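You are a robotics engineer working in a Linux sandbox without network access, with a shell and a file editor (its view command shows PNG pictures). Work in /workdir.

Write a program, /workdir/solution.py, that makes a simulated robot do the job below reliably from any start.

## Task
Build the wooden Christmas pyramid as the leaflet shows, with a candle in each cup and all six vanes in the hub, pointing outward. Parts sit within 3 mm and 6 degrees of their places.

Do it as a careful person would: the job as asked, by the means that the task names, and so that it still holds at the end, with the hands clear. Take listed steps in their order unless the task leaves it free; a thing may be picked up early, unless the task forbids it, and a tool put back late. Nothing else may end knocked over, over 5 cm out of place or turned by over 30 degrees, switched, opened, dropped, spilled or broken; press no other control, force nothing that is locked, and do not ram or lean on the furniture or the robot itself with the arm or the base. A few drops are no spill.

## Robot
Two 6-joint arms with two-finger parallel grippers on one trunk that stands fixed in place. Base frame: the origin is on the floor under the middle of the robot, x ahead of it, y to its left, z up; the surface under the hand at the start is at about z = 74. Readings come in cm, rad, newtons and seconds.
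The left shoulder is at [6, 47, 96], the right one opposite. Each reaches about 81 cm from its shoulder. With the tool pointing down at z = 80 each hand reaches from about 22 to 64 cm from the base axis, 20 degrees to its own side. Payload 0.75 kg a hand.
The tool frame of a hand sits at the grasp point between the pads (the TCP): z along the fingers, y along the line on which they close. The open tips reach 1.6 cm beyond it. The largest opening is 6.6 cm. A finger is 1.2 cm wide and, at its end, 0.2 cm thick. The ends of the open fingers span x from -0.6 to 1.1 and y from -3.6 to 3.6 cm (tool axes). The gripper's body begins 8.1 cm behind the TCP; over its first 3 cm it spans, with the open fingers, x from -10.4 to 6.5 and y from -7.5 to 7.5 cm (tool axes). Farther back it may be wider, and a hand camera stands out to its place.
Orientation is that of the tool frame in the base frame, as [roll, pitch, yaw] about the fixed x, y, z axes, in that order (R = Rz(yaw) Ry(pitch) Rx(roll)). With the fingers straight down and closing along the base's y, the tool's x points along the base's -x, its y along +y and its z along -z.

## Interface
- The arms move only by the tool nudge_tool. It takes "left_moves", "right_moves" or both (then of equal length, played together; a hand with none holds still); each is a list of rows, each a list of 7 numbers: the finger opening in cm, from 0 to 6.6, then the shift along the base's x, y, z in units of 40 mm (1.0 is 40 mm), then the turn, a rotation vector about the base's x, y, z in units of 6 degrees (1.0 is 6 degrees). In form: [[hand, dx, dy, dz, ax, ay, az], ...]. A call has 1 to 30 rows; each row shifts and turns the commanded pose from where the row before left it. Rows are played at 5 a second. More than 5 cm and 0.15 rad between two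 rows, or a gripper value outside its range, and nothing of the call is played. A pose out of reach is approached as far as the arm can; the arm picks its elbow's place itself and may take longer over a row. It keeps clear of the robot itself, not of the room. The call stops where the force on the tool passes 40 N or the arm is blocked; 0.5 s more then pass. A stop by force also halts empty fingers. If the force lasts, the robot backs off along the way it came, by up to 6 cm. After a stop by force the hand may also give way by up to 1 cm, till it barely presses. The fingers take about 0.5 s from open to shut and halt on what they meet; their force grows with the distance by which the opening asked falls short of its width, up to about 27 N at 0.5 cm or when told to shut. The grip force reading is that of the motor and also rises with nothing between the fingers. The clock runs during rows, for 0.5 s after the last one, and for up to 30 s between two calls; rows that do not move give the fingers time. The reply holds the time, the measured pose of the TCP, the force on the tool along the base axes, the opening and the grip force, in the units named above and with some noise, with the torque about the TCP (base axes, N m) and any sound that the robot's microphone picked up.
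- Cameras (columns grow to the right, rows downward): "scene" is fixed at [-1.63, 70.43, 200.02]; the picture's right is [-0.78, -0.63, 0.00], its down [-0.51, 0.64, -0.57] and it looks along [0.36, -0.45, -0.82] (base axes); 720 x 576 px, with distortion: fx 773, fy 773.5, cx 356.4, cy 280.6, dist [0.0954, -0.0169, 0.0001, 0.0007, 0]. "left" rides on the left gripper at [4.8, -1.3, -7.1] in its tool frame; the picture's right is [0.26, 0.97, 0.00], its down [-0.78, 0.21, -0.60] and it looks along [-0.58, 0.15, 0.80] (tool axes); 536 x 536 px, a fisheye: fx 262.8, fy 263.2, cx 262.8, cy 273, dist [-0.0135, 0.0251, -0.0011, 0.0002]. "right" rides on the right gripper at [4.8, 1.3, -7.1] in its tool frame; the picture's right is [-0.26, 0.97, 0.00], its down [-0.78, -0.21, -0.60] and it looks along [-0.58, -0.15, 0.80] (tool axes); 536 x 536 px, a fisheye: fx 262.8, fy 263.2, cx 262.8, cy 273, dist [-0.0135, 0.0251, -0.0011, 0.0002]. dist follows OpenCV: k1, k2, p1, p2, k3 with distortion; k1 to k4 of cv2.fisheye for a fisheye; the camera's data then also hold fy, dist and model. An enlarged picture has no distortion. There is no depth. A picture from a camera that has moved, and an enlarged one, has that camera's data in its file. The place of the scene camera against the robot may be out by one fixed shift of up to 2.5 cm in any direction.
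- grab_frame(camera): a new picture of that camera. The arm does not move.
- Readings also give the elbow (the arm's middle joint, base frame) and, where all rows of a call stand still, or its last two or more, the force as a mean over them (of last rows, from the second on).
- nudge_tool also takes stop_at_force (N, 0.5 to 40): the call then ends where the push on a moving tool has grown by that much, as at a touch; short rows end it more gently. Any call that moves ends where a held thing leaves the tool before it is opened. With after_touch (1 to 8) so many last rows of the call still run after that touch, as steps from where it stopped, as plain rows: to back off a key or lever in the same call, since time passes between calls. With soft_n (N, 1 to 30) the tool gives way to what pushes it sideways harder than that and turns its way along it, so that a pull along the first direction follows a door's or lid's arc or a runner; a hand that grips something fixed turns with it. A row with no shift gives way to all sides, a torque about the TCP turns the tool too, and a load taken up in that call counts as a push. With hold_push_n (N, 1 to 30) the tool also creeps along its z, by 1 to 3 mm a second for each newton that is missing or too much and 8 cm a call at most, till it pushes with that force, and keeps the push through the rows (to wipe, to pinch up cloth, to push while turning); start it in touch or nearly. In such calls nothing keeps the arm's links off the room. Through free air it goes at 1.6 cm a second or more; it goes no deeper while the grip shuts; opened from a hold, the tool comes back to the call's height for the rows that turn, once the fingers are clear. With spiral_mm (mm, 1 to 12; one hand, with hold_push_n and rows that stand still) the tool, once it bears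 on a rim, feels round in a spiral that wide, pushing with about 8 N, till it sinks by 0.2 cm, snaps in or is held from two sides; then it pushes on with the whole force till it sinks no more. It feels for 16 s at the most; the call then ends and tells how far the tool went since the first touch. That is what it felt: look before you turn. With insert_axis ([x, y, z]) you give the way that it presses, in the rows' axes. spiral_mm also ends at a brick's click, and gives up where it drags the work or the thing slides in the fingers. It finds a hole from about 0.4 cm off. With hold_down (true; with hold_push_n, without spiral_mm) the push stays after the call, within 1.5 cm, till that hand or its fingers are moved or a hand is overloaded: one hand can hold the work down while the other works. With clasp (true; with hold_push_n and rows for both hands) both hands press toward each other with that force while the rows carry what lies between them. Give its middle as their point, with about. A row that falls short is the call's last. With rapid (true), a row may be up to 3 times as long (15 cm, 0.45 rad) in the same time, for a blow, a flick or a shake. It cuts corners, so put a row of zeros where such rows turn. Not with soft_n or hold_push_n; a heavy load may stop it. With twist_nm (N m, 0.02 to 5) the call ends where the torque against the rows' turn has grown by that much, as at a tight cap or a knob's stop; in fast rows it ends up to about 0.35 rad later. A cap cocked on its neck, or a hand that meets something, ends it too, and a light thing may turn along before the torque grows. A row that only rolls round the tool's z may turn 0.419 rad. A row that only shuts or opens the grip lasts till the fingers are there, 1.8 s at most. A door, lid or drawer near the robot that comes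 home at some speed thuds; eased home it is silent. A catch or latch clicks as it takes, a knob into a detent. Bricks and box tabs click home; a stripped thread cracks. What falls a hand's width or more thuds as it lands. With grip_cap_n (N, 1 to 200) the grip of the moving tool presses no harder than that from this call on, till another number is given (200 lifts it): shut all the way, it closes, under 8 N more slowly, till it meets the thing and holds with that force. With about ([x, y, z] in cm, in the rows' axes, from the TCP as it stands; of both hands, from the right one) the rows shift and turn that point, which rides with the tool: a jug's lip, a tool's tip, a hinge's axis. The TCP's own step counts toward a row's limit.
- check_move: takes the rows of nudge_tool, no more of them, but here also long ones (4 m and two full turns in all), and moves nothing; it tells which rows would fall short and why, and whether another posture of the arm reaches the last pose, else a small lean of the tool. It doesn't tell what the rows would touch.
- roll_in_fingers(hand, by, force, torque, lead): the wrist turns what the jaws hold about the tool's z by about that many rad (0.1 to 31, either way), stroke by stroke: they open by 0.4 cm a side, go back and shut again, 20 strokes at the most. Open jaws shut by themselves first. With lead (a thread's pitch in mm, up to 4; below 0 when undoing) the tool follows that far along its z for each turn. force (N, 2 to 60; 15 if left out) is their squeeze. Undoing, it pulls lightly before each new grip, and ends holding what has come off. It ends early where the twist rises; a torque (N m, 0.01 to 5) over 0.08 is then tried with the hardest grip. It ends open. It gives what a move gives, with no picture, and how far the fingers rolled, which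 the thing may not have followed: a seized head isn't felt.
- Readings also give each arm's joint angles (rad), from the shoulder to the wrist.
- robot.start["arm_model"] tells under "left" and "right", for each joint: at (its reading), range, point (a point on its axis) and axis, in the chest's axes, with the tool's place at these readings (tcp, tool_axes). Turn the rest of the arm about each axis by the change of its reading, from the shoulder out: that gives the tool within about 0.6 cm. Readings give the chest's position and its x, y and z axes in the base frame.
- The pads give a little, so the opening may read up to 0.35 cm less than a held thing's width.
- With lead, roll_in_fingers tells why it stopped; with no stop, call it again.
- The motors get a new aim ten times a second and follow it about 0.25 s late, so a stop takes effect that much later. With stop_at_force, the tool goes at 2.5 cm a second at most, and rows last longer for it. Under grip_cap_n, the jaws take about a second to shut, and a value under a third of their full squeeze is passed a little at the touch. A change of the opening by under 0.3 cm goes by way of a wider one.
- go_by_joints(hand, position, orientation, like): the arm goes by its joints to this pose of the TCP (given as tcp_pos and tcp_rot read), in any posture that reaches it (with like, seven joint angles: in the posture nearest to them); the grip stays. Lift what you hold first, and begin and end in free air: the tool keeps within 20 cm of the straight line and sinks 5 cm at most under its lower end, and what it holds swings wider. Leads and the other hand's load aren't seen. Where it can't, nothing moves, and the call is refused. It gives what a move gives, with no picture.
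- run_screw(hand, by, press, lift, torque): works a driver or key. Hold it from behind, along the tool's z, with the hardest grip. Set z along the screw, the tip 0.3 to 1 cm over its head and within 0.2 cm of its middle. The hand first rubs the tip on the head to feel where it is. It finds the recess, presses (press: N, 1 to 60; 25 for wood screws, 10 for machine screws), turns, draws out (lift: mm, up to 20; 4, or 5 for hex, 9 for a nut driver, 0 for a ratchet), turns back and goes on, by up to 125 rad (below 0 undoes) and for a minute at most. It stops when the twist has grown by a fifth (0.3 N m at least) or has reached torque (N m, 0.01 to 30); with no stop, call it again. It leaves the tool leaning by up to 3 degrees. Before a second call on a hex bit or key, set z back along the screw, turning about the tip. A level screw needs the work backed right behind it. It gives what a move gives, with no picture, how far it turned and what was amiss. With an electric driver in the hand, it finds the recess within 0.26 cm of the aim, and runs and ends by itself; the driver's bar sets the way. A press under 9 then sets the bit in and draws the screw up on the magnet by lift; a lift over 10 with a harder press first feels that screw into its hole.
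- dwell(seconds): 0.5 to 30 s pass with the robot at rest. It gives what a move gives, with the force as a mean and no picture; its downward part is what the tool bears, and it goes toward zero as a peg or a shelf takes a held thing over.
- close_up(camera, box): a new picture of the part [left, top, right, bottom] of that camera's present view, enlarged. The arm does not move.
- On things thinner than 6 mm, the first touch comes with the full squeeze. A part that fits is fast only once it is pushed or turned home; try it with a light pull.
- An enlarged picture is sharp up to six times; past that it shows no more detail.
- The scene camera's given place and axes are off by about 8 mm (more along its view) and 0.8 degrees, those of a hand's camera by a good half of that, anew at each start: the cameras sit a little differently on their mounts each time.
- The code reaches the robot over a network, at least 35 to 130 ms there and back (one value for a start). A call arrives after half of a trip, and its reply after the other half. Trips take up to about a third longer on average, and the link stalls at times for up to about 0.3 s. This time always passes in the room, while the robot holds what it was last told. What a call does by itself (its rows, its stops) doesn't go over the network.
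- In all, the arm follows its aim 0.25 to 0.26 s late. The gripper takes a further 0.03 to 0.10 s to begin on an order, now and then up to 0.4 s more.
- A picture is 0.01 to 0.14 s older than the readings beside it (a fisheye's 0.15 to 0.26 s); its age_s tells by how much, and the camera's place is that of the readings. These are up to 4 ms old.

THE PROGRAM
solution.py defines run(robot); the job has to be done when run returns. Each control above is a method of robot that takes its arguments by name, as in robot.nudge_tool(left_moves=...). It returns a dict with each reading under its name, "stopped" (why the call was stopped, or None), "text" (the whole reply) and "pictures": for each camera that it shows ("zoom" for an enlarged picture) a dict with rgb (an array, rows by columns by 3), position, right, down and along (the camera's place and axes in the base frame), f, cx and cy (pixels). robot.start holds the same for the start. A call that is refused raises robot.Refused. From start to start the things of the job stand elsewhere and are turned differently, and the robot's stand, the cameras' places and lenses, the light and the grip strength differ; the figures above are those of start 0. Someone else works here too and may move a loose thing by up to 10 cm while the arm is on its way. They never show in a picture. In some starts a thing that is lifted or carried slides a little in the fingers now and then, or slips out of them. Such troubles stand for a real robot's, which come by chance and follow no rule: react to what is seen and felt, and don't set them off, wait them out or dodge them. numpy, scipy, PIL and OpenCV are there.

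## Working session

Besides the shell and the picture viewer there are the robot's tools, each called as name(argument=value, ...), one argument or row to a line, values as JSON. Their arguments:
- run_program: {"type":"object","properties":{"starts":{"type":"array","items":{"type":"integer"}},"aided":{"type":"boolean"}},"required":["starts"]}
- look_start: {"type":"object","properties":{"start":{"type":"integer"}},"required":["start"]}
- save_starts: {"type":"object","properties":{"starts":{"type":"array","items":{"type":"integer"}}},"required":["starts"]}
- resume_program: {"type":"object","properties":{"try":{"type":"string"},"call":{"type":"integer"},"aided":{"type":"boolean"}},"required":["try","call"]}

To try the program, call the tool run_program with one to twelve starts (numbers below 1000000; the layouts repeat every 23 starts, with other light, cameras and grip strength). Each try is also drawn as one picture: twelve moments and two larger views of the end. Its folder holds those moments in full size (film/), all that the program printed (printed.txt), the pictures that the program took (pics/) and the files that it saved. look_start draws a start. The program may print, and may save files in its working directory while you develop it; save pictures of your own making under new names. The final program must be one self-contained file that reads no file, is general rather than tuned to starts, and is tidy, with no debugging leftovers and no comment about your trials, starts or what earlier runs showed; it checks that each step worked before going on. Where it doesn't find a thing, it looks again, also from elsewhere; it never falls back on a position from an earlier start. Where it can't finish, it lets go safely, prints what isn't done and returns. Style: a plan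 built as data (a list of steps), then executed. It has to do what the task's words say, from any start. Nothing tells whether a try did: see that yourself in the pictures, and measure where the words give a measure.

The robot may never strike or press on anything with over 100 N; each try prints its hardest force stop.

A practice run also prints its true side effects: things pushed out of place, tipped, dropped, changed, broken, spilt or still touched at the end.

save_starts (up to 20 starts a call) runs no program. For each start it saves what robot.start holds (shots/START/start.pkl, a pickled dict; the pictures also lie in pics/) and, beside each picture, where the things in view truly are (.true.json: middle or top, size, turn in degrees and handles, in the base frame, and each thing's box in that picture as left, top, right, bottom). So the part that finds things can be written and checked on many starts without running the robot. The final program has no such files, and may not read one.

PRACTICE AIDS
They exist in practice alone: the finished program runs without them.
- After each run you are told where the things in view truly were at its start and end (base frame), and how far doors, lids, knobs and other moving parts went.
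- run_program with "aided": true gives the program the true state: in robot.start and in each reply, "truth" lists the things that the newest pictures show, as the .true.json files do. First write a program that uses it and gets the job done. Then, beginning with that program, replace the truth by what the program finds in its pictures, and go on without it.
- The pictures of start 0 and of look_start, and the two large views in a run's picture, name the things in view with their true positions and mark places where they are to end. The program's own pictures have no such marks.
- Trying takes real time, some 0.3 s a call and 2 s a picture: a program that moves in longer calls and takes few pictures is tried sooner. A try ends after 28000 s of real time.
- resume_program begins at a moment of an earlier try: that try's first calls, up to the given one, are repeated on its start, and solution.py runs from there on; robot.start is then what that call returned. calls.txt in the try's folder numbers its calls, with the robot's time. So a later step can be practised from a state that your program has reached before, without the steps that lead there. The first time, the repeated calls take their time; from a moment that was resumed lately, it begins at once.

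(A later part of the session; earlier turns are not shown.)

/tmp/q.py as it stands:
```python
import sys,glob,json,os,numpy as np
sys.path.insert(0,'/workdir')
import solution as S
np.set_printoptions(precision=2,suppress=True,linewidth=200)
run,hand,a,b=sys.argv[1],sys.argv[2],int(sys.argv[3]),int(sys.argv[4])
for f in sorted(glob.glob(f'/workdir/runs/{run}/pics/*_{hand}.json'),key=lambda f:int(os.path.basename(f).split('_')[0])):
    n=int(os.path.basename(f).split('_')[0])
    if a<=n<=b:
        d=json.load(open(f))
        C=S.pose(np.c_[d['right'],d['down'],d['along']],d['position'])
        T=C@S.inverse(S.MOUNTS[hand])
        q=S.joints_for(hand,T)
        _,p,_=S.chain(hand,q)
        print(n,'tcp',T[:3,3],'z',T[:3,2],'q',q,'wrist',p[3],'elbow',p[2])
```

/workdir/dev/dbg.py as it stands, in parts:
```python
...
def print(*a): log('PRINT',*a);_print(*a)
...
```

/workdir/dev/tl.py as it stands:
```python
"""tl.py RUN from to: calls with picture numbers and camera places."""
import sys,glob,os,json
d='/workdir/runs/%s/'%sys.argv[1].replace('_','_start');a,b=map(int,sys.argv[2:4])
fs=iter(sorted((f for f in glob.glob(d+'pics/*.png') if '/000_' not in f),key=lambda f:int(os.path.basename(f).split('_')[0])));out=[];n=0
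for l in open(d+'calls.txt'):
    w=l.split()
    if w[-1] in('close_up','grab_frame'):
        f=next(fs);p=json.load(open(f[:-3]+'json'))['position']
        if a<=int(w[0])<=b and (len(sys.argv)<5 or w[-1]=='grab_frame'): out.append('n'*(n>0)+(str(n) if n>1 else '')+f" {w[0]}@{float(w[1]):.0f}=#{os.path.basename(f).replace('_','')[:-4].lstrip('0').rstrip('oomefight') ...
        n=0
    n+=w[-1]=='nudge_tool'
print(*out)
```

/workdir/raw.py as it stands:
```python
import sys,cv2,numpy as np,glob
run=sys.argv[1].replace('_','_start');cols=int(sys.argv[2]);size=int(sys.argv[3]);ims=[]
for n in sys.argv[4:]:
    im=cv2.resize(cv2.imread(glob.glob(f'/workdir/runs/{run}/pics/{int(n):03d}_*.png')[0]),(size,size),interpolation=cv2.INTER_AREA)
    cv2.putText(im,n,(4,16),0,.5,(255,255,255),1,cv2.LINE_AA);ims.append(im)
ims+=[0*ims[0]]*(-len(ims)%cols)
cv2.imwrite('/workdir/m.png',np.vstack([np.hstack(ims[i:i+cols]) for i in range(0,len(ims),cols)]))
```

run_program(
  starts=[414,415,416,417,418,419,420,421,422,423,424,425],
)

```text
start 414: the program ran to its end; ended at 1596 s after 1093 calls; force stops 0; side effects: none; picture: runs/048_start414/film.png
truly, at the start (base frame, cm): pyramid base middle [51.9, 6.3, 83.0], turned -102.0 degrees; small red candle middle [35.3, 35.8, 78.1], turned -97.0 degrees; small red candle middle [34.8, 31.8, 78.1], turned -97.0 degrees; small red candle middle [34.3, 27.9, 78.1], turned -97.0 degrees; small red candle middle [33.8, 23.9, 78.1], turned -97.0 degrees; carousel spindle middle [43.1, 35.7, 83.4], turned -73.0 degrees; turned fir middle [60.2, 24.9, 78.0], turned -69.0 degrees; red crossbar middle [69.0, 39.8, 74.6], turned 152.0 degrees; fan hub middle [55.5, -17.7, 76.6], turned -89.0 degrees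; fan vane middle [41.2, -11.1, 76.6], turned -2.0 degrees; fan vane middle [41.1, -16.1, 76.6], turned -2.0 degrees; fan vane middle [58.9, -28.5, 75.0], turned 35.0 degrees; fan vane middle [31.7, -28.4, 75.9], turned -62.0 degrees; fan vane middle [47.2, -30.5, 75.0], turned -23.0 degrees; fan vane middle [46.9, -46.0, 75.0], turned 50.0 degrees; vane block middle [36.6, -23.5, 75.3], turned -92.0 degrees
truly, at the end (base frame, cm): pyramid base middle [52.0, 6.3, 83.0], turned -103.0 degrees; small red candle middle [47.1, 14.0, 79.8], turned -132.0 degrees; small red candle middle [44.2, 1.4, 79.8], turned -178.0 degrees; small red candle middle [59.8, 11.2, 79.8], turned 107.0 degrees; small red candle middle [57.0, -1.5, 79.8], turned -87.0 degrees; carousel spindle middle [52.0, 6.3, 86.1], turned 90.0 degrees; turned fir middle [52.0, 6.3, 82.6], turned -42.0 degrees; red crossbar middle [52.0, 6.3, 91.1], turned 77.0 degrees; fan hub middle [51.9, 6.3, 95.8], turned -27.0 degrees; fan vane middle [45.2, 9.8, 95.5], turned 153.0 degrees; fan vane middle [51.7, 13.9, 95.5], turned 90.0 degrees; fan vane middle [58.7, 2.9, 95.5], turned -27.0 degrees; fan vane middle [58.4, 10.4, 95.5], turned 31.0 degrees; fan vane middle [52.3, -1.2, 95.5], turned -87.0 degrees; fan vane middle [45.6, 2.2, 95.5], turned -147.0 degrees; candle block middle [34.7, 29.5, 75.0], turned -97.0 degrees
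The pyramid is built.

start 415: the program ran to its end; ended at 1541 s after 1062 calls; force stops 0; side effects: none; picture: runs/048_start415/film.png
truly, at the start (base frame, cm): pyramid base middle [52.9, 11.3, 83.0], turned -167.0 degrees; small red candle middle [32.8, 41.7, 78.1], turned -74.0 degrees; small red candle middle [33.9, 37.8, 78.1], turned -74.0 degrees; small red candle middle [35.0, 34.0, 78.1], turned -74.0 degrees; small red candle middle [36.1, 30.1, 78.1], turned -74.0 degrees; carousel spindle middle [50.3, 43.9, 84.4], turned -89.0 degrees; turned fir middle [63.3, 30.7, 78.0], turned -76.0 degrees; red crossbar middle [67.5, 45.6, 74.6], turned -149.0 degrees; fan hub middle [64.5, -9.1, 76.6], turned -3.0 degrees; fan vane middle [46.8, -11.7, 75.0], turned 90.0 degrees; fan vane middle [34.2, 18.9, 75.0], turned -110.0 degrees; fan vane middle [32.7, -32.8, 75.0], turned -101.0 degrees; fan vane middle [35.8, -6.6, 76.0], turned -96.0 degrees; fan vane middle [57.1, -21.1, 75.0], turned -178.0 degrees; fan vane middle [43.2, -34.5, 75.3], turned 85.0 degrees; vane block middle [37.3, -21.5, 75.3], turned -89.0 degrees
truly, at the end (base frame, cm): pyramid base middle [49.3, 14.0, 83.0], turned -172.0 degrees; small red candle middle [41.9, 19.5, 79.8], turned -171.0 degrees; small red candle middle [43.9, 6.6, 79.8], turned 144.0 degrees; small red candle middle [56.7, 8.5, 79.8], turned 99.0 degrees; small red candle middle [54.8, 21.5, 79.8], turned -112.0 degrees; carousel spindle middle [49.3, 14.0, 86.1], turned -108.0 degrees; turned fir middle [49.4, 14.0, 82.6], turned -124.0 degrees; red crossbar middle [49.4, 14.1, 91.1], turned -172.0 degrees; fan hub middle [49.3, 14.1, 95.8], turned -61.0 degrees; fan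 vane middle [56.9, 13.9, 95.5], turned -1.0 degrees; fan vane middle [41.7, 14.2, 95.5], turned 179.0 degrees; fan vane middle [53.0, 7.4, 95.5], turned -61.0 degrees; fan vane middle [45.4, 7.5, 95.5], turned -121.0 degrees; fan vane middle [45.8, 20.8, 95.5], turned 116.0 degrees; fan vane middle [53.2, 20.6, 95.5], turned 59.0 degrees; candle block middle [34.6, 35.9, 75.0], turned -74.0 degrees
The pyramid is built.

start 416: the program ran to its end; ended at 2137 s after 1335 calls; force stops 0; side effects: none; picture: runs/048_start416/film.png
truly, at the start (base frame, cm): pyramid base middle [57.2, 16.5, 83.0], turned -87.0 degrees; small red candle middle [41.2, 44.8, 78.1], turned -81.0 degrees; small red candle middle [41.9, 40.8, 78.1], turned -81.0 degrees; small red candle middle [42.5, 36.9, 78.1], turned -81.0 degrees; small red candle middle [43.1, 32.9, 78.1], turned -81.0 degrees; carousel spindle middle [55.9, 59.5, 83.4], turned -160.0 degrees; turned fir middle [60.1, 36.7, 78.0], turned -21.0 degrees; red crossbar middle [75.9, 36.8, 74.6], turned -91.0 degrees; fan hub middle [68.2, -13.3, 76.6], turned -43.0 degrees; fan vane middle [36.6, -15.3, 75.0], turned -100.0 degrees; fan vane middle [52.0, -1.0, 75.0], turned -51.0 degrees; fan vane middle [38.6, 13.2, 75.0], turned 95.0 degrees; fan vane middle [52.5, -33.1, 75.0], turned -124.0 degrees; fan vane middle [54.3, -14.0, 75.0], turned -97.0 degrees; fan vane middle [45.8, -23.8, 76.6], turned 0.0 degrees; candle block middle [42.2, 38.8, 75.0], turned -81.0 degrees
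truly, at the end (base frame, cm): pyramid base middle [52.4, 16.8, 83.0], turned -73.0 degrees; small red candle middle [44.3, 21.1, 79.8], turned -133.0 degrees; small red candle middle [60.5, 12.4, 79.8], turned 107.0 degrees; small red candle middle [56.7, 24.9, 79.8], turned 1.0 degrees; small red candle middle [48.0, 8.7, 79.8], turned -87.0 degrees; carousel spindle middle [52.4, 16.8, 86.1], turned 139.0 degrees; turned fir middle [52.4, 16.7, 82.6], turned 42.0 degrees; red crossbar middle [52.4, 16.7, 91.1], turned 107.0 degrees; fan hub middle [52.4, 16.8, 95.8], turned -120.0 degrees; fan vane middle [56.2, 23.4, 95.5], turned 60.0 degrees; fan vane middle [59.9, 16.8, 95.5], turned 0.0 degrees; fan vane middle [56.1, 10.2, 95.5], turned -60.0 degrees; fan vane middle [44.8, 16.7, 95.5], turned -178.0 degrees; fan vane middle [48.5, 10.3, 95.5], turned -120.0 degrees; fan vane middle [48.6, 23.4, 95.5], turned 120.0 degrees; candle block middle [42.2, 38.8, 75.0], turned -81.0 degrees
Setback: the vane is not where it was
Setback: the vane is not where it was
The pyramid is built.

start 417: the program ran to its end; ended at 1988 s after 1323 calls; force stops 0; side effects: none; picture: runs/048_start417/film.png
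truly, at the start (base frame, cm): pyramid base middle [59.5, 11.7, 83.0], turned -103.0 degrees; small red candle middle [39.1, 44.3, 78.1], turned -95.0 degrees; small red candle middle [38.8, 40.3, 78.1], turned -95.0 degrees; small red candle middle [38.5, 36.3, 78.1], turned -95.0 degrees; small red candle middle [38.2, 32.3, 78.1], turned -95.0 degrees; carousel spindle middle [49.9, 52.9, 83.9], turned -22.0 degrees; turned fir middle [41.2, 9.0, 78.0], turned -88.0 degrees; red crossbar middle [57.0, 30.5, 74.6], turned -18.0 degrees; fan hub middle [58.3, -21.9, 76.6], turned -70.0 degrees; fan vane middle [56.2, -13.3, 75.0], turned 174.0 degrees; fan vane middle [44.5, -5.6, 76.6], turned 0.0 degrees; fan vane middle [44.4, -10.6, 76.6], turned 0.0 degrees; fan vane middle [48.2, -25.4, 75.0], turned -83.0 degrees; fan vane middle [60.7, -35.7, 75.0], turned -52.0 degrees; fan vane middle [47.0, -43.7, 75.0], turned -124.0 degrees; vane block middle [40.2, -13.1, 75.3], turned -90.0 degrees
truly, at the end (base frame, cm): pyramid base middle [56.3, 12.1, 83.0], turned -113.0 degrees; small red candle middle [52.8, 20.5, 79.8], turned -70.0 degrees; small red candle middle [64.9, 15.6, 79.8], turned -83.0 degrees; small red candle middle [59.9, 3.6, 79.8], turned 37.0 degrees; small red candle middle [47.8, 8.6, 79.8], turned -84.0 degrees; carousel spindle middle [56.4, 12.0, 86.1], turned 69.0 degrees; turned fir middle [56.4, 12.0, 82.6], turned -29.0 degrees; red crossbar middle [56.4, 12.1, 91.1], turned -113.0 degrees; fan hub middle [56.4, 12.1, 95.8], turned 51.0 degrees; fan vane middle [61.2, 17.9, 95.5], turned 50.0 degrees; fan vane middle [48.9, 13.3, 95.5], turned 171.0 degrees; fan vane middle [53.9, 19.2, 95.5], turned 108.0 degrees; fan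 vane middle [51.6, 6.2, 95.5], turned -129.0 degrees; fan vane middle [59.1, 5.0, 95.5], turned -69.0 degrees; fan vane middle [63.8, 10.8, 95.5], turned -9.0 degrees; candle block middle [38.8, 38.2, 75.0], turned -94.0 degrees
The pyramid is built.

start 418: the program ran to its end; ended at 1763 s after 1167 calls; force stops 0; side effects: none; picture: runs/048_start418/film.png
truly, at the start (base frame, cm): pyramid base middle [48.3, 2.4, 83.0], turned -90.0 degrees; small red candle middle [39.4, 40.8, 78.1], turned -96.0 degrees; small red candle middle [39.0, 36.9, 78.1], turned -96.0 degrees; small red candle middle [38.5, 32.9, 78.1], turned -96.0 degrees; small red candle middle [38.1, 28.9, 78.1], turned -96.0 degrees; carousel spindle middle [57.7, 42.9, 83.9], turned -80.0 degrees; turned fir middle [48.1, 21.7, 78.0], turned 7.0 degrees; red crossbar middle [58.7, 24.7, 74.6], turned 110.0 degrees; fan hub middle [61.0, -15.7, 76.6], turned -171.0 degrees; fan vane middle [31.4, 16.3, 75.0], turned -130.0 degrees; fan vane middle [32.3, -9.2, 76.0], turned 98.0 degrees; fan vane middle [32.4, -49.7, 75.0], turned 138.0 degrees; fan vane middle [48.0, -27.1, 75.0], turned -11.0 degrees; fan vane middle [33.5, -24.0, 76.6], turned -4.0 degrees; fan vane middle [49.8, -43.6, 75.0], turned -31.0 degrees; candle block middle [38.8, 34.9, 75.0], turned -96.0 degrees
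truly, at the end (base frame, cm): pyramid base middle [48.3, 2.4, 83.0], turned -90.0 degrees; small red candle middle [41.8, 8.9, 79.8], turned -104.0 degrees; small red candle middle [54.9, -4.1, 79.8], turned -135.0 degrees; small red candle middle [41.9, -4.1, 79.8], turned 74.0 degrees; small red candle middle [54.8, 8.9, 79.8], turned 90.0 degrees; carousel spindle middle [48.3, 2.4, 86.1], turned 170.0 degrees; turned fir middle [48.3, 2.5, 82.6], turned 160.0 degrees; red crossbar middle [48.3, 2.4, 91.1], turned 90.0 degrees; fan hub middle [48.2, 2.4, 95.8], turned 89.0 degrees; fan vane middle [41.7, 6.1, 95.5], turned 151.0 degrees; fan vane middle [48.2, -5.2, 95.5], turned -89.0 degrees; fan vane middle [48.4, 9.9, 95.5], turned 89.0 degrees; fan vane middle [54.7, -1.5, 95.5], turned -31.0 degrees; fan vane middle [41.6, -1.3, 95.4], turned -151.0 degrees; fan vane middle [54.9, 6.0, 95.5], turned 29.0 degrees; candle block middle [38.8, 34.9, 75.0], turned -97.0 degrees
The pyramid is built.

start 419: the program ran to its end; ended at 1991 s after 1349 calls; force stops 0; side effects: none; picture: runs/048_start419/film.png
truly, at the start (base frame, cm): pyramid base middle [54.5, 0.4, 83.0], turned 19.0 degrees; small red candle middle [34.6, 28.9, 78.1], turned -84.0 degrees; small red candle middle [35.0, 25.0, 78.1], turned -84.0 degrees; small red candle middle [35.4, 21.0, 78.1], turned -84.0 degrees; small red candle middle [35.9, 17.0, 78.1], turned -84.0 degrees; carousel spindle middle [49.2, 41.6, 83.9], turned 66.0 degrees; turned fir middle [55.5, 20.8, 78.0], turned 65.0 degrees; red crossbar middle [70.9, 22.7, 74.6], turned -8.0 degrees; fan hub middle [46.5, -22.9, 76.6], turned 96.0 degrees; fan vane middle [33.3, -4.3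, 75.0], turned 46.0 degrees; fan vane middle [59.8, -32.2, 75.0], turned -105.0 degrees; fan vane middle [31.6, -40.2, 75.0], turned -112.0 degrees; fan vane middle [41.2, -31.5, 76.6], turned 0.0 degrees; fan vane middle [31.1, -26.7, 75.0], turned 75.0 degrees; fan vane middle [57.7, -42.9, 75.0], turned -23.0 degrees; candle block middle [35.2, 23.0, 75.0], turned -84.0 degrees
truly, at the end (base frame, cm): pyramid base middle [54.5, 0.4, 83.0], turned 19.0 degrees; small red candle middle [50.5, -7.9, 79.8], turned -8.0 degrees; small red candle middle [62.8, -3.6, 79.8], turned -164.0 degrees; small red candle middle [46.2, 4.4, 79.8], turned -88.0 degrees; small red candle middle [58.6, 8.6, 79.8], turned -162.0 degrees; carousel spindle middle [54.5, 0.4, 86.1], turned -35.0 degrees; turned fir middle [54.6, 0.4, 82.6], turned 120.0 degrees; red crossbar middle [54.6, 0.4, 91.1], turned -161.0 degrees; fan hub middle [54.5, 0.4, 95.8], turned -52.0 degrees; fan vane middle [57.4, 7.4, 95.5], turned 68.0 degrees; fan vane middle [59.1, -5.6, 95.5], turned -52.0 degrees; fan vane middle [47.0, -0.5, 95.5], turned -173.0 degrees; fan vane middle [49.9, 6.4, 95.5], turned 128.0 degrees; fan vane middle [51.8, -6.6, 95.5], turned -110.0 degrees; fan vane middle [62.0, 1.4, 95.5], turned 7.0 degrees; vane block middle [37.4, -29.0, 75.3], turned -89.0 degrees
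The pyramid is built.

start 420: the program ran to its end; ended at 1607 s after 1122 calls; force stops 0; side effects: none; picture: runs/048_start420/film.png
truly, at the start (base frame, cm): pyramid base middle [50.9, 13.4, 83.0], turned -78.0 degrees; small red candle middle [28.8, 43.2, 78.1], turned -73.0 degrees; small red candle middle [30.0, 39.4, 78.1], turned -73.0 degrees; small red candle middle [31.1, 35.6, 78.1], turned -73.0 degrees; small red candle middle [32.3, 31.7, 78.1], turned -73.0 degrees; carousel spindle middle [58.3, 59.3, 83.9], turned -169.0 degrees; turned fir middle [51.3, 36.7, 78.0], turned 22.0 degrees; red crossbar middle [64.0, 45.9, 74.6], turned 0.0 degrees; fan hub middle [49.9, -11.6, 76.6], turned -66.0 degrees; fan vane middle [29.1, 13.1, 75.0], turned -164.0 degrees; fan vane middle [36.2, -6.5, 76.6], turned 0.0 degrees; fan vane middle [36.2, -11.5, 76.6], turned 0.0 degrees; fan vane middle [27.9, -31.7, 75.0], turned -95.0 degrees; fan vane middle [36.2, -21.5, 76.6], turned 0.0 degrees; fan vane middle [51.6, -25.7, 75.0], turned -7.0 degrees; vane block middle [32.0, -14.0, 75.3], turned -90.0 degrees
truly, at the end (base frame, cm): pyramid base middle [50.9, 13.4, 83.0], turned -79.0 degrees; small red candle middle [56.0, 21.0, 79.8], turned 34.0 degrees; small red candle middle [58.6, 8.3, 79.8], turned -47.0 degrees; small red candle middle [45.8, 5.7, 79.8], turned -34.0 degrees; small red candle middle [43.3, 18.4, 79.8], turned -174.0 degrees; carousel spindle middle [50.9, 13.4, 86.1], turned 146.0 degrees; turned fir middle [51.0, 13.4, 82.6], turned 88.0 degrees; red crossbar middle [50.9, 13.4, 91.1], turned -79.0 degrees; fan hub middle [50.9, 13.4, 95.8], turned -120.0 degrees; fan vane middle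 [47.3, 20.1, 95.5], turned 118.0 degrees; fan vane middle [54.7, 6.9, 95.5], turned -60.0 degrees; fan vane middle [43.3, 13.4, 95.5], turned -180.0 degrees; fan vane middle [58.5, 13.5, 95.5], turned 0.0 degrees; fan vane middle [47.1, 6.8, 95.5], turned -119.0 degrees; fan vane middle [54.8, 19.9, 95.5], turned 59.0 degrees; candle block middle [30.7, 37.5, 75.0], turned -74.0 degrees
The pyramid is built.

start 421: the program ran to its end; ended at 1743 s after 1209 calls; force stops 0; side effects: none; picture: runs/048_start421/film.png
truly, at the start (base frame, cm): pyramid base middle [55.8, 2.8, 83.0], turned -89.0 degrees; small red candle middle [33.7, 35.2, 78.1], turned -78.0 degrees; small red candle middle [34.5, 31.3, 78.1], turned -78.0 degrees; small red candle middle [35.4, 27.4, 78.1], turned -78.0 degrees; small red candle middle [36.3, 23.5, 78.1], turned -78.0 degrees; carousel spindle middle [49.2, 41.8, 83.9], turned 141.0 degrees; turned fir middle [32.1, 9.8, 78.0], turned -159.0 degrees; red crossbar middle [65.3, 31.5, 74.6], turned -134.0 degrees; fan hub middle [58.2, -18.2, 76.6], turned -53.0 degrees; fan vane middle [35.0, -7.7, 75.0], turned 133.0 degrees; fan vane middle [44.4, -19.7, 75.0], turned 97.0 degrees; fan vane middle [43.0, -49.1, 75.0], turned -2.0 degrees; fan vane middle [41.2, -31.5, 76.6], turned 0.0 degrees; fan vane middle [62.8, -33.8, 75.0], turned 109.0 degrees; fan vane middle [37.5, -43.3, 76.0], turned 0.0 degrees; vane block middle [37.0, -29.0, 75.3], turned -90.0 degrees
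truly, at the end (base frame, cm): pyramid base middle [55.8, 2.8, 83.0], turned -89.0 degrees; small red candle middle [49.2, 9.2, 79.8], turned -44.0 degrees; small red candle middle [62.3, 9.4, 79.8], turned 168.0 degrees; small red candle middle [62.5, -3.6, 79.8], turned -178.0 degrees; small red candle middle [49.5, -3.8, 79.8], turned 151.0 degrees; carousel spindle middle [55.9, 2.8, 86.1], turned 16.0 degrees; turned fir middle [55.9, 2.7, 82.6], turned -33.0 degrees; red crossbar middle [55.9, 2.8, 91.1], turned 91.0 degrees; fan hub middle [55.9, 2.7, 95.8], turned 132.0 degrees; fan vane middle [51.0, 8.5, 95.5], turned 130.0 degrees; fan vane middle [58.2, 10.0, 95.5], turned 72.0 degrees; fan vane middle [63.3, 4.3, 95.5], turned 12.0 degrees; fan vane middle [53.6, -4.5, 95.5], turned -108.0 degrees; fan vane middle [61.0, -2.9, 95.5], turned -48.0 degrees; fan vane middle [48.5, 1.1, 95.5], turned -168.0 degrees; candle block middle [34.9, 29.3, 75.0], turned -77.0 degrees
Setback: the jaws missed the vane
Setback: the vane is not where it was
The pyramid is built.

start 422: the program ran to its end; ended at 1788 s after 1192 calls; force stops 0; side effects: none; picture: runs/048_start422/film.png
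truly, at the start (base frame, cm): pyramid base middle [51.1, -3.3, 83.0], turned 90.0 degrees; small red candle middle [27.9, 29.2, 78.1], turned -78.0 degrees; small red candle middle [28.8, 25.3, 78.1], turned -78.0 degrees; small red candle middle [29.7, 21.4, 78.1], turned -78.0 degrees; small red candle middle [30.5, 17.5, 78.1], turned -78.0 degrees; carousel spindle middle [38.2, 24.6, 83.4], turned 103.0 degrees; turned fir middle [30.6, -2.9, 78.0], turned 42.0 degrees; red crossbar middle [58.3, 24.1, 74.6], turned 53.0 degrees; fan hub middle [57.5, -26.9, 76.6], turned -75.0 degrees; fan vane middle [41.7, -20.1, 75.0], turned -177.0 degrees; fan vane middle [30.7, -13.6, 75.0], turned 177.0 degrees; fan vane middle [26.3, -34.9, 75.0], turned 86.0 degrees; fan vane middle [45.4, -29.6, 75.0], turned -13.0 degrees; fan vane middle [48.8, -41.0, 75.0], turned -10.0 degrees; fan vane middle [34.7, -44.8, 75.3], turned 93.0 degrees; spindle block middle [42.5, 15.9, 75.0], turned -88.0 degrees
truly, at the end (base frame, cm): pyramid base middle [51.1, -3.3, 83.0], turned 90.0 degrees; small red candle middle [57.7, 3.2, 79.8], turned -29.0 degrees; small red candle middle [57.6, -9.8, 79.8], turned 122.0 degrees; small red candle middle [44.6, -9.8, 79.8], turned 168.0 degrees; small red candle middle [44.7, 3.3, 79.8], turned -75.0 degrees; carousel spindle middle [51.1, -3.3, 86.1], turned -31.0 degrees; turned fir middle [51.2, -3.2, 82.6], turned -78.0 degrees; red crossbar middle [51.2, -3.3, 91.1], turned -90.0 degrees; fan hub middle [51.1, -3.3, 95.8], turned -166.0 degrees; fan vane middle [49.2, -10.6, 95.5], turned -104.0 degrees; fan vane middle [53.3, 4.0, 95.5], turned 74.0 degrees; fan vane middle [43.8, -5.1, 95.5], turned -166.0 degrees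; fan vane middle [56.4, -8.7, 95.5], turned -46.0 degrees; fan vane middle [58.5, -1.5, 95.5], turned 14.0 degrees; fan vane middle [45.9, 2.2, 95.5], turned 134.0 degrees; vane block middle [32.0, -34.0, 75.3], turned -90.0 degrees
Setback: no free way for the left arm
The pyramid is built.

start 423: the program ran to its end; ended at 1904 s after 1276 calls; force stops 0; side effects: none; picture: runs/048_start423/film.png
truly, at the start (base frame, cm): pyramid base middle [54.2, -1.1, 83.0], turned 174.0 degrees; small red candle middle [33.9, 25.2, 78.1], turned -84.0 degrees; small red candle middle [34.3, 21.2, 78.1], turned -84.0 degrees; small red candle middle [34.8, 17.3, 78.1], turned -84.0 degrees; small red candle middle [35.2, 13.3, 78.1], turned -84.0 degrees; carousel spindle middle [47.8, 43.6, 83.9], turned 152.0 degrees; turned fir middle [32.7, 34.2, 78.0], turned -80.0 degrees; red crossbar middle [69.9, 21.2, 74.6], turned -103.0 degrees; fan hub middle [62.8, -20.8, 76.6], turned -88.0 degrees; fan vane middle [34.3, 1.9, 75.0], turned 137.0 degrees; fan vane middle [49.8, -21.1, 75.0], turned 102.0 degrees; fan vane middle [56.6, -48.7, 75.0], turned -13.0 degrees; fan vane middle [63.5, -36.1, 75.0], turned -51.0 degrees; fan vane middle [39.8, -31.9, 76.6], turned 10.0 degrees; fan vane middle [40.7, -36.8, 76.6], turned 10.0 degrees; candle block middle [34.5, 19.3, 75.0], turned -84.0 degrees
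truly, at the end (base frame, cm): pyramid base middle [54.3, -1.2, 83.0], turned 174.0 degrees; small red candle middle [61.4, 4.6, 79.8], turned 23.0 degrees; small red candle middle [48.5, 6.0, 79.8], turned -99.0 degrees; small red candle middle [47.2, -7.0, 79.8], turned 38.0 degrees; small red candle middle [60.1, -8.4, 79.8], turned -110.0 degrees; carousel spindle middle [54.2, -1.2, 86.1], turned -123.0 degrees; turned fir middle [54.2, -1.3, 82.6], turned -9.0 degrees; red crossbar middle [54.3, -1.3, 91.1], turned 174.0 degrees; fan hub middle [54.3, -1.3, 95.8], turned -53.0 degrees; fan vane middle [61.8, -0.3, 95.5], turned 7.0 degrees; fan vane middle [59.0, -7.2, 95.5], turned -51.0 degrees; fan vane middle [51.5, -8.4, 95.5], turned -110.0 degrees; fan vane middle [46.7, -2.3, 95.5], turned -173.0 degrees; fan vane middle [49.7, 4.7, 95.5], turned 127.0 degrees; fan vane middle [57.2, 5.7, 95.5], turned 67.0 degrees; vane block middle [34.6, -25.1, 75.3], turned -79.0 degrees
The pyramid is built.

start 424: the program ran to its end; ended at 1751 s after 1240 calls; force stops 0; side effects: none; picture: runs/048_start424/film.png
truly, at the start (base frame, cm): pyramid base middle [54.8, 9.0, 83.0], turned -90.0 degrees; small red candle middle [36.2, 43.8, 78.1], turned -92.0 degrees; small red candle middle [36.0, 39.8, 78.1], turned -92.0 degrees; small red candle middle [35.8, 35.8, 78.1], turned -92.0 degrees; small red candle middle [35.7, 31.8, 78.1], turned -92.0 degrees; carousel spindle middle [35.4, 55.7, 83.9], turned -81.0 degrees; turned fir middle [38.4, 24.0, 78.0], turned -42.0 degrees; red crossbar middle [54.4, 30.0, 74.6], turned -18.0 degrees; fan hub middle [60.0, -13.9, 76.6], turned 137.0 degrees; fan vane middle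 [32.2, -4.8, 75.0], turned -99.0 degrees; fan vane middle [37.6, 7.6, 75.0], turned -47.0 degrees; fan vane middle [41.9, -18.5, 76.6], turned 0.0 degrees; fan vane middle [54.0, -36.6, 75.0], turned -110.0 degrees; fan vane middle [41.8, -28.5, 76.6], turned 0.0 degrees; fan vane middle [30.6, -28.5, 75.0], turned 79.0 degrees; vane block middle [37.7, -21.0, 75.3], turned -90.0 degrees
truly, at the end (base frame, cm): pyramid base middle [54.8, 9.0, 83.0], turned -90.0 degrees; small red candle middle [48.3, 15.5, 79.8], turned -163.0 degrees; small red candle middle [48.4, 2.5, 79.8], turned 164.0 degrees; small red candle middle [61.3, 2.5, 79.8], turned -105.0 degrees; small red candle middle [61.3, 15.5, 79.8], turned -15.0 degrees; carousel spindle middle [54.8, 9.0, 86.1], turned 16.0 degrees; turned fir middle [54.9, 8.9, 82.6], turned 105.0 degrees; red crossbar middle [54.9, 9.0, 91.1], turned -90.0 degrees; fan hub middle [54.9, 9.1, 95.8], turned -8.0 degrees; fan vane middle [52.2, 16.1, 95.5], turned 110.0 degrees; fan vane middle [59.5, 15.1, 95.4], turned 52.0 degrees; fan vane middle [47.4, 10.1, 95.5], turned 172.0 degrees; fan vane middle [62.4, 8.0, 95.5], turned -8.0 degrees; fan vane middle [50.2, 3.1, 95.5], turned -128.0 degrees; fan vane middle [57.8, 2.1, 95.5], turned -67.0 degrees; candle block middle [36.0, 37.8, 75.0], turned -93.0 degrees
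Setback: the crossbar is not where it was
The pyramid is built.

start 425: the program ran to its end; ended at 1985 s after 1273 calls; force stops 0; side effects: none; picture: runs/048_start425/film.png
truly, at the start (base frame, cm): pyramid base middle [52.4, 0.5, 83.0], turned -93.0 degrees; small red candle middle [34.1, 32.6, 78.1], turned -96.0 degrees; small red candle middle [33.7, 28.6, 78.1], turned -96.0 degrees; small red candle middle [33.3, 24.7, 78.1], turned -96.0 degrees; small red candle middle [32.9, 20.7, 78.1], turned -96.0 degrees; carousel spindle middle [51.5, 20.4, 83.4], turned -130.0 degrees; turned fir middle [31.7, 10.7, 78.0], turned 111.0 degrees; red crossbar middle [64.7, 22.0, 74.6], turned -109.0 degrees; fan hub middle [57.9, -35.0, 76.6], turned -163.0 degrees; fan vane middle [43.2, -19.2, 76.6], turned -1.0 degrees; fan vane middle [33.6, -13.1, 75.0], turned -172.0 degrees; fan vane middle [62.0, -19.8, 75.0], turned 106.0 degrees; fan vane middle [47.3, -33.5, 75.0], turned -97.0 degrees; fan vane middle [33.5, -26.5, 75.0], turned -104.0 degrees; fan vane middle [39.1, -45.7, 76.1], turned 67.0 degrees; candle block middle [33.5, 26.7, 75.0], turned -96.0 degrees
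truly, at the end (base frame, cm): pyramid base middle [49.8, -3.8, 83.0], turned -86.0 degrees; small red candle middle [43.0, 2.2, 79.8], turned -57.0 degrees; small red candle middle [55.9, 3.0, 79.8], turned 124.0 degrees; small red candle middle [56.7, -9.9, 79.8], turned 92.0 degrees; small red candle middle [43.8, -10.8, 79.8], turned 93.0 degrees; carousel spindle middle [49.8, -3.8, 86.1], turned -51.0 degrees; turned fir middle [49.9, -3.8, 82.6], turned 28.0 degrees; red crossbar middle [49.9, -3.8, 91.1], turned -87.0 degrees; fan hub middle [49.8, -3.8, 95.8], turned 110.0 degrees; fan vane middle [44.8, -9.6, 95.5], turned -130.0 degrees; fan vane middle [47.3, 3.3, 95.5], turned 109.0 degrees; fan vane middle [57.2, -5.2, 95.5], turned -10.0 degrees; fan vane middle [54.7, 1.9, 95.5], turned 50.0 degrees; fan vane middle [52.3, -11.0, 95.5], turned -70.0 degrees; fan vane middle [42.4, -2.3, 95.5], turned 167.0 degrees; vane block middle [38.9, -31.7, 75.3], turned -91.0 degrees
Setback: no free way for the left arm
Setback: no free way for the left arm
Setback: no free way for the left arm
Setback: no free way for the left arm
Setback: no free way for the left arm
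Setback: no free way for the left arm
Setback: no free way for the left arm
Setback: no free way for the left arm
Setback: no free way for the left arm
Setback: no free way for the left arm
Setback: no free way for the left arm
Setback: no free way for the left arm
Setback: no free way for the left arm
Setback: no free way for the left arm
Setback: no free way for the left arm
Setback: no free way for the left arm
Setback: no free way for the left arm
Setback: no free way for the left arm
Setback: no free way for the left arm
Setback: no free way for the left arm
The pyramid is built.
```

```bash
cd /workdir && python3 - <<'EOF'
for r in ('048_start425','048_start422'):
  L=[l.split() for l in open(f'runs/{r}/calls.txt')]
  for a,b in zip(L,L[1:]):
    d=float(b[1])-float(a[1])
    if d>9: print(r,a[:2],b,round(d,1))
EOF
python3 dev/tl.py 048_425 40 700 g | fold -w 220
```

```text
048_start425 ['40', '65.7'] ['41', '90.4', 's', 'nudge_tool'] 24.7
048_start425 ['621', '870.1'] ['622', '881.6', 's', 'nudge_tool'] 11.5
048_start425 ['710', '1004.6'] ['711', '1024.3', 's', 'nudge_tool'] 19.7
048_start425 ['745', '1075.8'] ['746', '1085.0', 's', 'nudge_tool'] 9.2
048_start425 ['842', '1319.1'] ['843', '1330.8', 's', 'nudge_tool'] 11.7
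048_start425 ['1052', '1637.7'] ['1053', '1651.5', 's', 'nudge_tool'] 13.8
048_start425 ['1072', '1670.6'] ['1073', '1686.5', 's', 'nudge_tool'] 15.9
048_start425 ['1115', '1750.8'] ['1116', '1760.7', 's', 'nudge_tool'] 9.9
048_start422 ['40', '66.7'] ['41', '85.0', 's', 'nudge_tool'] 18.3
048_start422 ['671', '961.6'] ['672', '971.3', 's', 'nudge_tool'] 9.7
048_start422 ['849', '1234.8'] ['850', '1244.1', 's', 'nudge_tool'] 9.3
n 40@66=#50r(29,-38,109)  45@93=#56r(40,-12,96)  67@129=#84l(29,27,101) n2 82@151=#101l(40,-2,92)  101@182=#123r(40,-20,90)  118@204=#142r(53,-21,95)  155@257=#183l(29,15,96)  175@284=#205l(52,11,98)  215@338=#248l(32,16
,102)  233@363=#267l(44,-9,104)  268@415=#305l(32,39,101)  286@438=#324l(37,6,101)  330@494=#370l(55,24,107)  349@526=#390l(42,0,121)  416@605=#460r(32,-1,96)  436@630=#480r(35,-4,116)  476@688=#522l(63,29,96)  500@721=#
547r(35,3,108)  523@751=#571r(50,-19,110)  578@818=#627r(50,-41,96)  596@840=#646r(41,-11,115)  628@891=#679r(46,-44,96)  655@934=#707l(42,19,120)  677@966=#729l(37,5,113)
```

View /workdir/runs/048_start425/film.png

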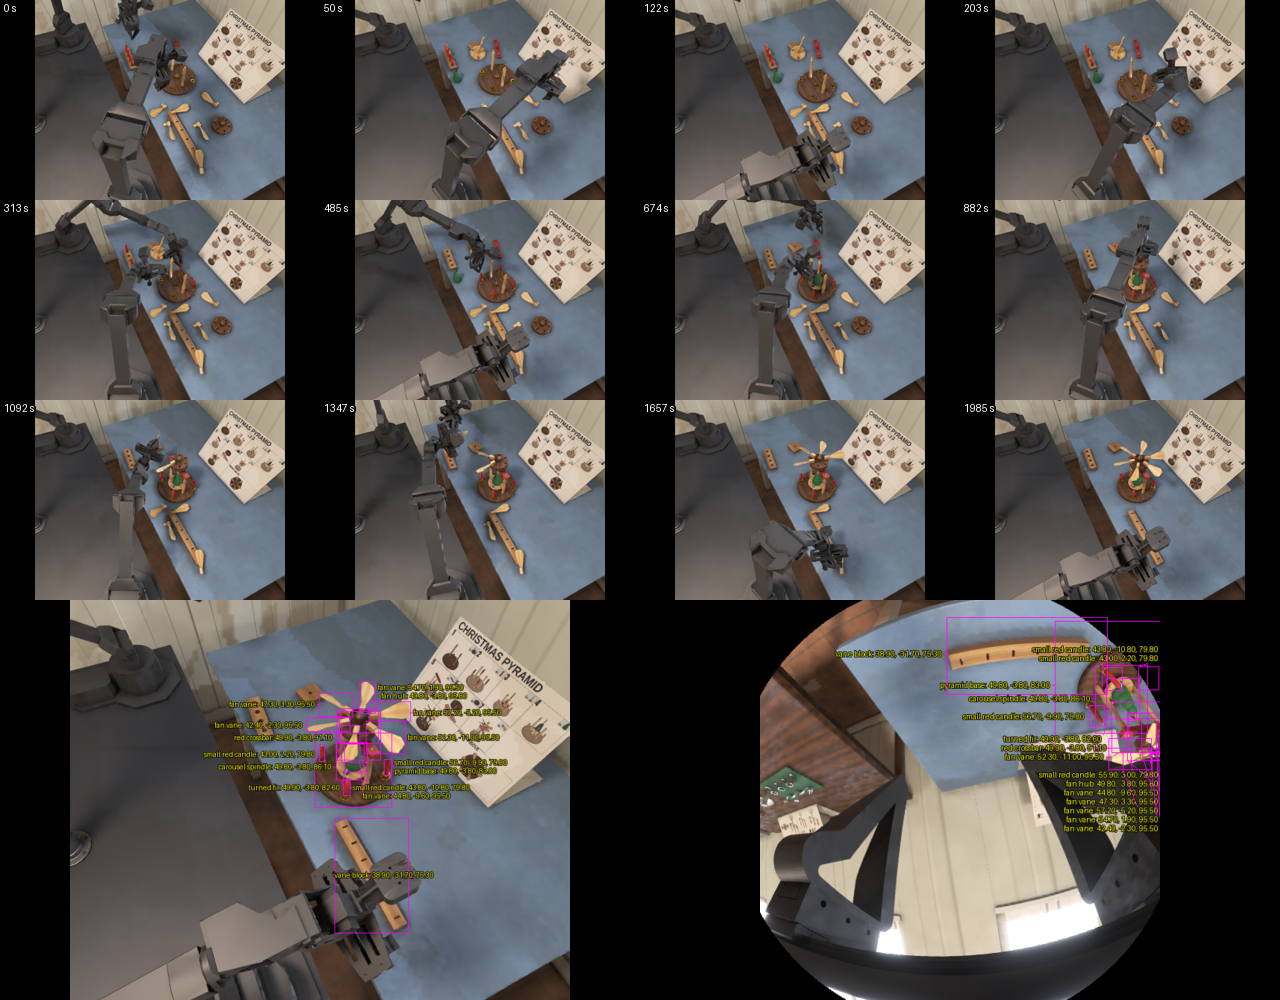

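```bash
cd /workdir && python3 dev/tl.py 048_425 700 880 | fold -w 220; sed -n 740,775p runs/048_start425/calls.txt | tr '\n' ';'
```

```text
n15 708@1003=#761z(38,4,105)  710@1005=#763z(45,-20,106) n2 714@1028=#767z(40,7,104) n7 723@1042=#777z(37,3,104) n2 727@1056=#781z(55,-16,97)  729@1057=#783r(55,-16,97) n 732@1061=#786z(57,-15,89) n 735@1064=#789z(58,-14
,87) n8 745@1076=#799z(59,-13,91) n3 750@1094=#805z(41,9,99) n 753@1100=#808z(47,30,107)  755@1102=#810l(47,30,107) n 758@1105=#813z(48,24,100) n 761@1108=#816z(49,22,99) n5 768@1117=#823z(38,6,98)  770@1118=#825z(49,21,
97) n3 775@1137=#830z(38,8,113)  777@1138=#832l(38,8,113) n2 781@1148=#836z(41,5,105)  783@1149=#838z(44,-20,106) n 786@1151=#842z(41,5,104)  788@1152=#844z(44,-20,106) n12 802@1169=#858z(40,6,105)  804@1171=#860z(44,-20
,106) n2 808@1185=#864z(26,-6,95)  810@1186=#866l(26,-6,95) n2 814@1196=#870z(26,-6,86) n 817@1199=#873z(26,-8,84) n3 822@1205=#878z(26,-9,86) n22 846@1333=#904z(33,27,102) n 849@1341=#907z(26,13,113)  851@1342=#909r(26,
13,113) n 854@1345=#912z(26,14,104) n 857@1348=#916z(28,14,103) n7 866@1359=#925z(34,31,103)  868@1360=#927z(30,15,102) n2 872@1372=#931z(42,-15,115)  874@1373=#933r(42,-15,115) n3 879@1385=#938z(44,-13,107)
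740 1070.0 s nudge_tool;741 1071.0 s nudge_tool;742 1072.2 s nudge_tool;743 1074.6 s nudge_tool;744 1075.7 s dwell;745 1075.8 s close_up;746 1085.0 s nudge_tool;747 1091.6 s nudge_tool;748 1092.4 s nudge_tool;749 1093.5 s dwell;750 1093.6 s close_up;751 1099.4 s nudge_tool;752 1100.5 s dwell;753 1100.5 s close_up;754 1101.7 s dwell;755 1101.7 s grab_frame;756 1104.2 s nudge_tool;757 1105.3 s dwell;758 1105.4 s close_up;759 1106.8 s nudge_tool;760 1107.8 s dwell;761 1107.9 s close_up;762 1109.7 s nudge_tool;763 1111.1 s nudge_tool;764 1112.1 s nudge_tool;765 1113.5 s nudge_tool;766 1115.7 s nudge_tool;767 1116.8 s dwell;768 1116.9 s close_up;769 1118.0 s dwell;770 1118.1 s close_up;771 1125.1 s nudge_tool;772 1129.5 s nudge_tool;773 1136.1 s nudge_tool;774 1137.2 s dwell;775 1137.3 s close_up;
```

```bash
cd /workdir && sed -n 820,850p runs/048_start425/calls.txt | tr '\n' ';'; echo; python3 /tmp/q.py 048_start425 left 860 870; python3 raw.py 048_425 4 400 866 870 873 878
```

```text
820 1204.2 s nudge_tool;821 1205.3 s dwell;822 1205.4 s close_up;823 1210.8 s nudge_tool;824 1216.6 s nudge_tool;825 1221.5 s nudge_tool;826 1227.5 s nudge_tool;827 1232.7 s nudge_tool;828 1237.9 s nudge_tool;829 1243.6 s nudge_tool;830 1249.6 s nudge_tool;831 1256.0 s nudge_tool;832 1261.9 s nudge_tool;833 1267.0 s nudge_tool;834 1273.0 s nudge_tool;835 1278.6 s nudge_tool;836 1284.8 s nudge_tool;837 1290.7 s nudge_tool;838 1296.0 s nudge_tool;839 1301.7 s nudge_tool;840 1307.0 s nudge_tool;841 1313.0 s nudge_tool;842 1319.1 s nudge_tool;843 1330.8 s nudge_tool;844 1331.8 s nudge_tool;845 1332.8 s dwell;846 1332.9 s close_up;847 1339.5 s nudge_tool;848 1340.6 s dwell;849 1340.7 s close_up;850 1341.7 s dwell;
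866 tcp [30.88 -9.9  89.12] z [ 0.07 -0.72 -0.69] q [1.06 0.61 1.45 0.79 0.43 0.6 ] wrist [ 29.56   4.52 102.86] elbow [ 16.75  27.62 117.08]
```

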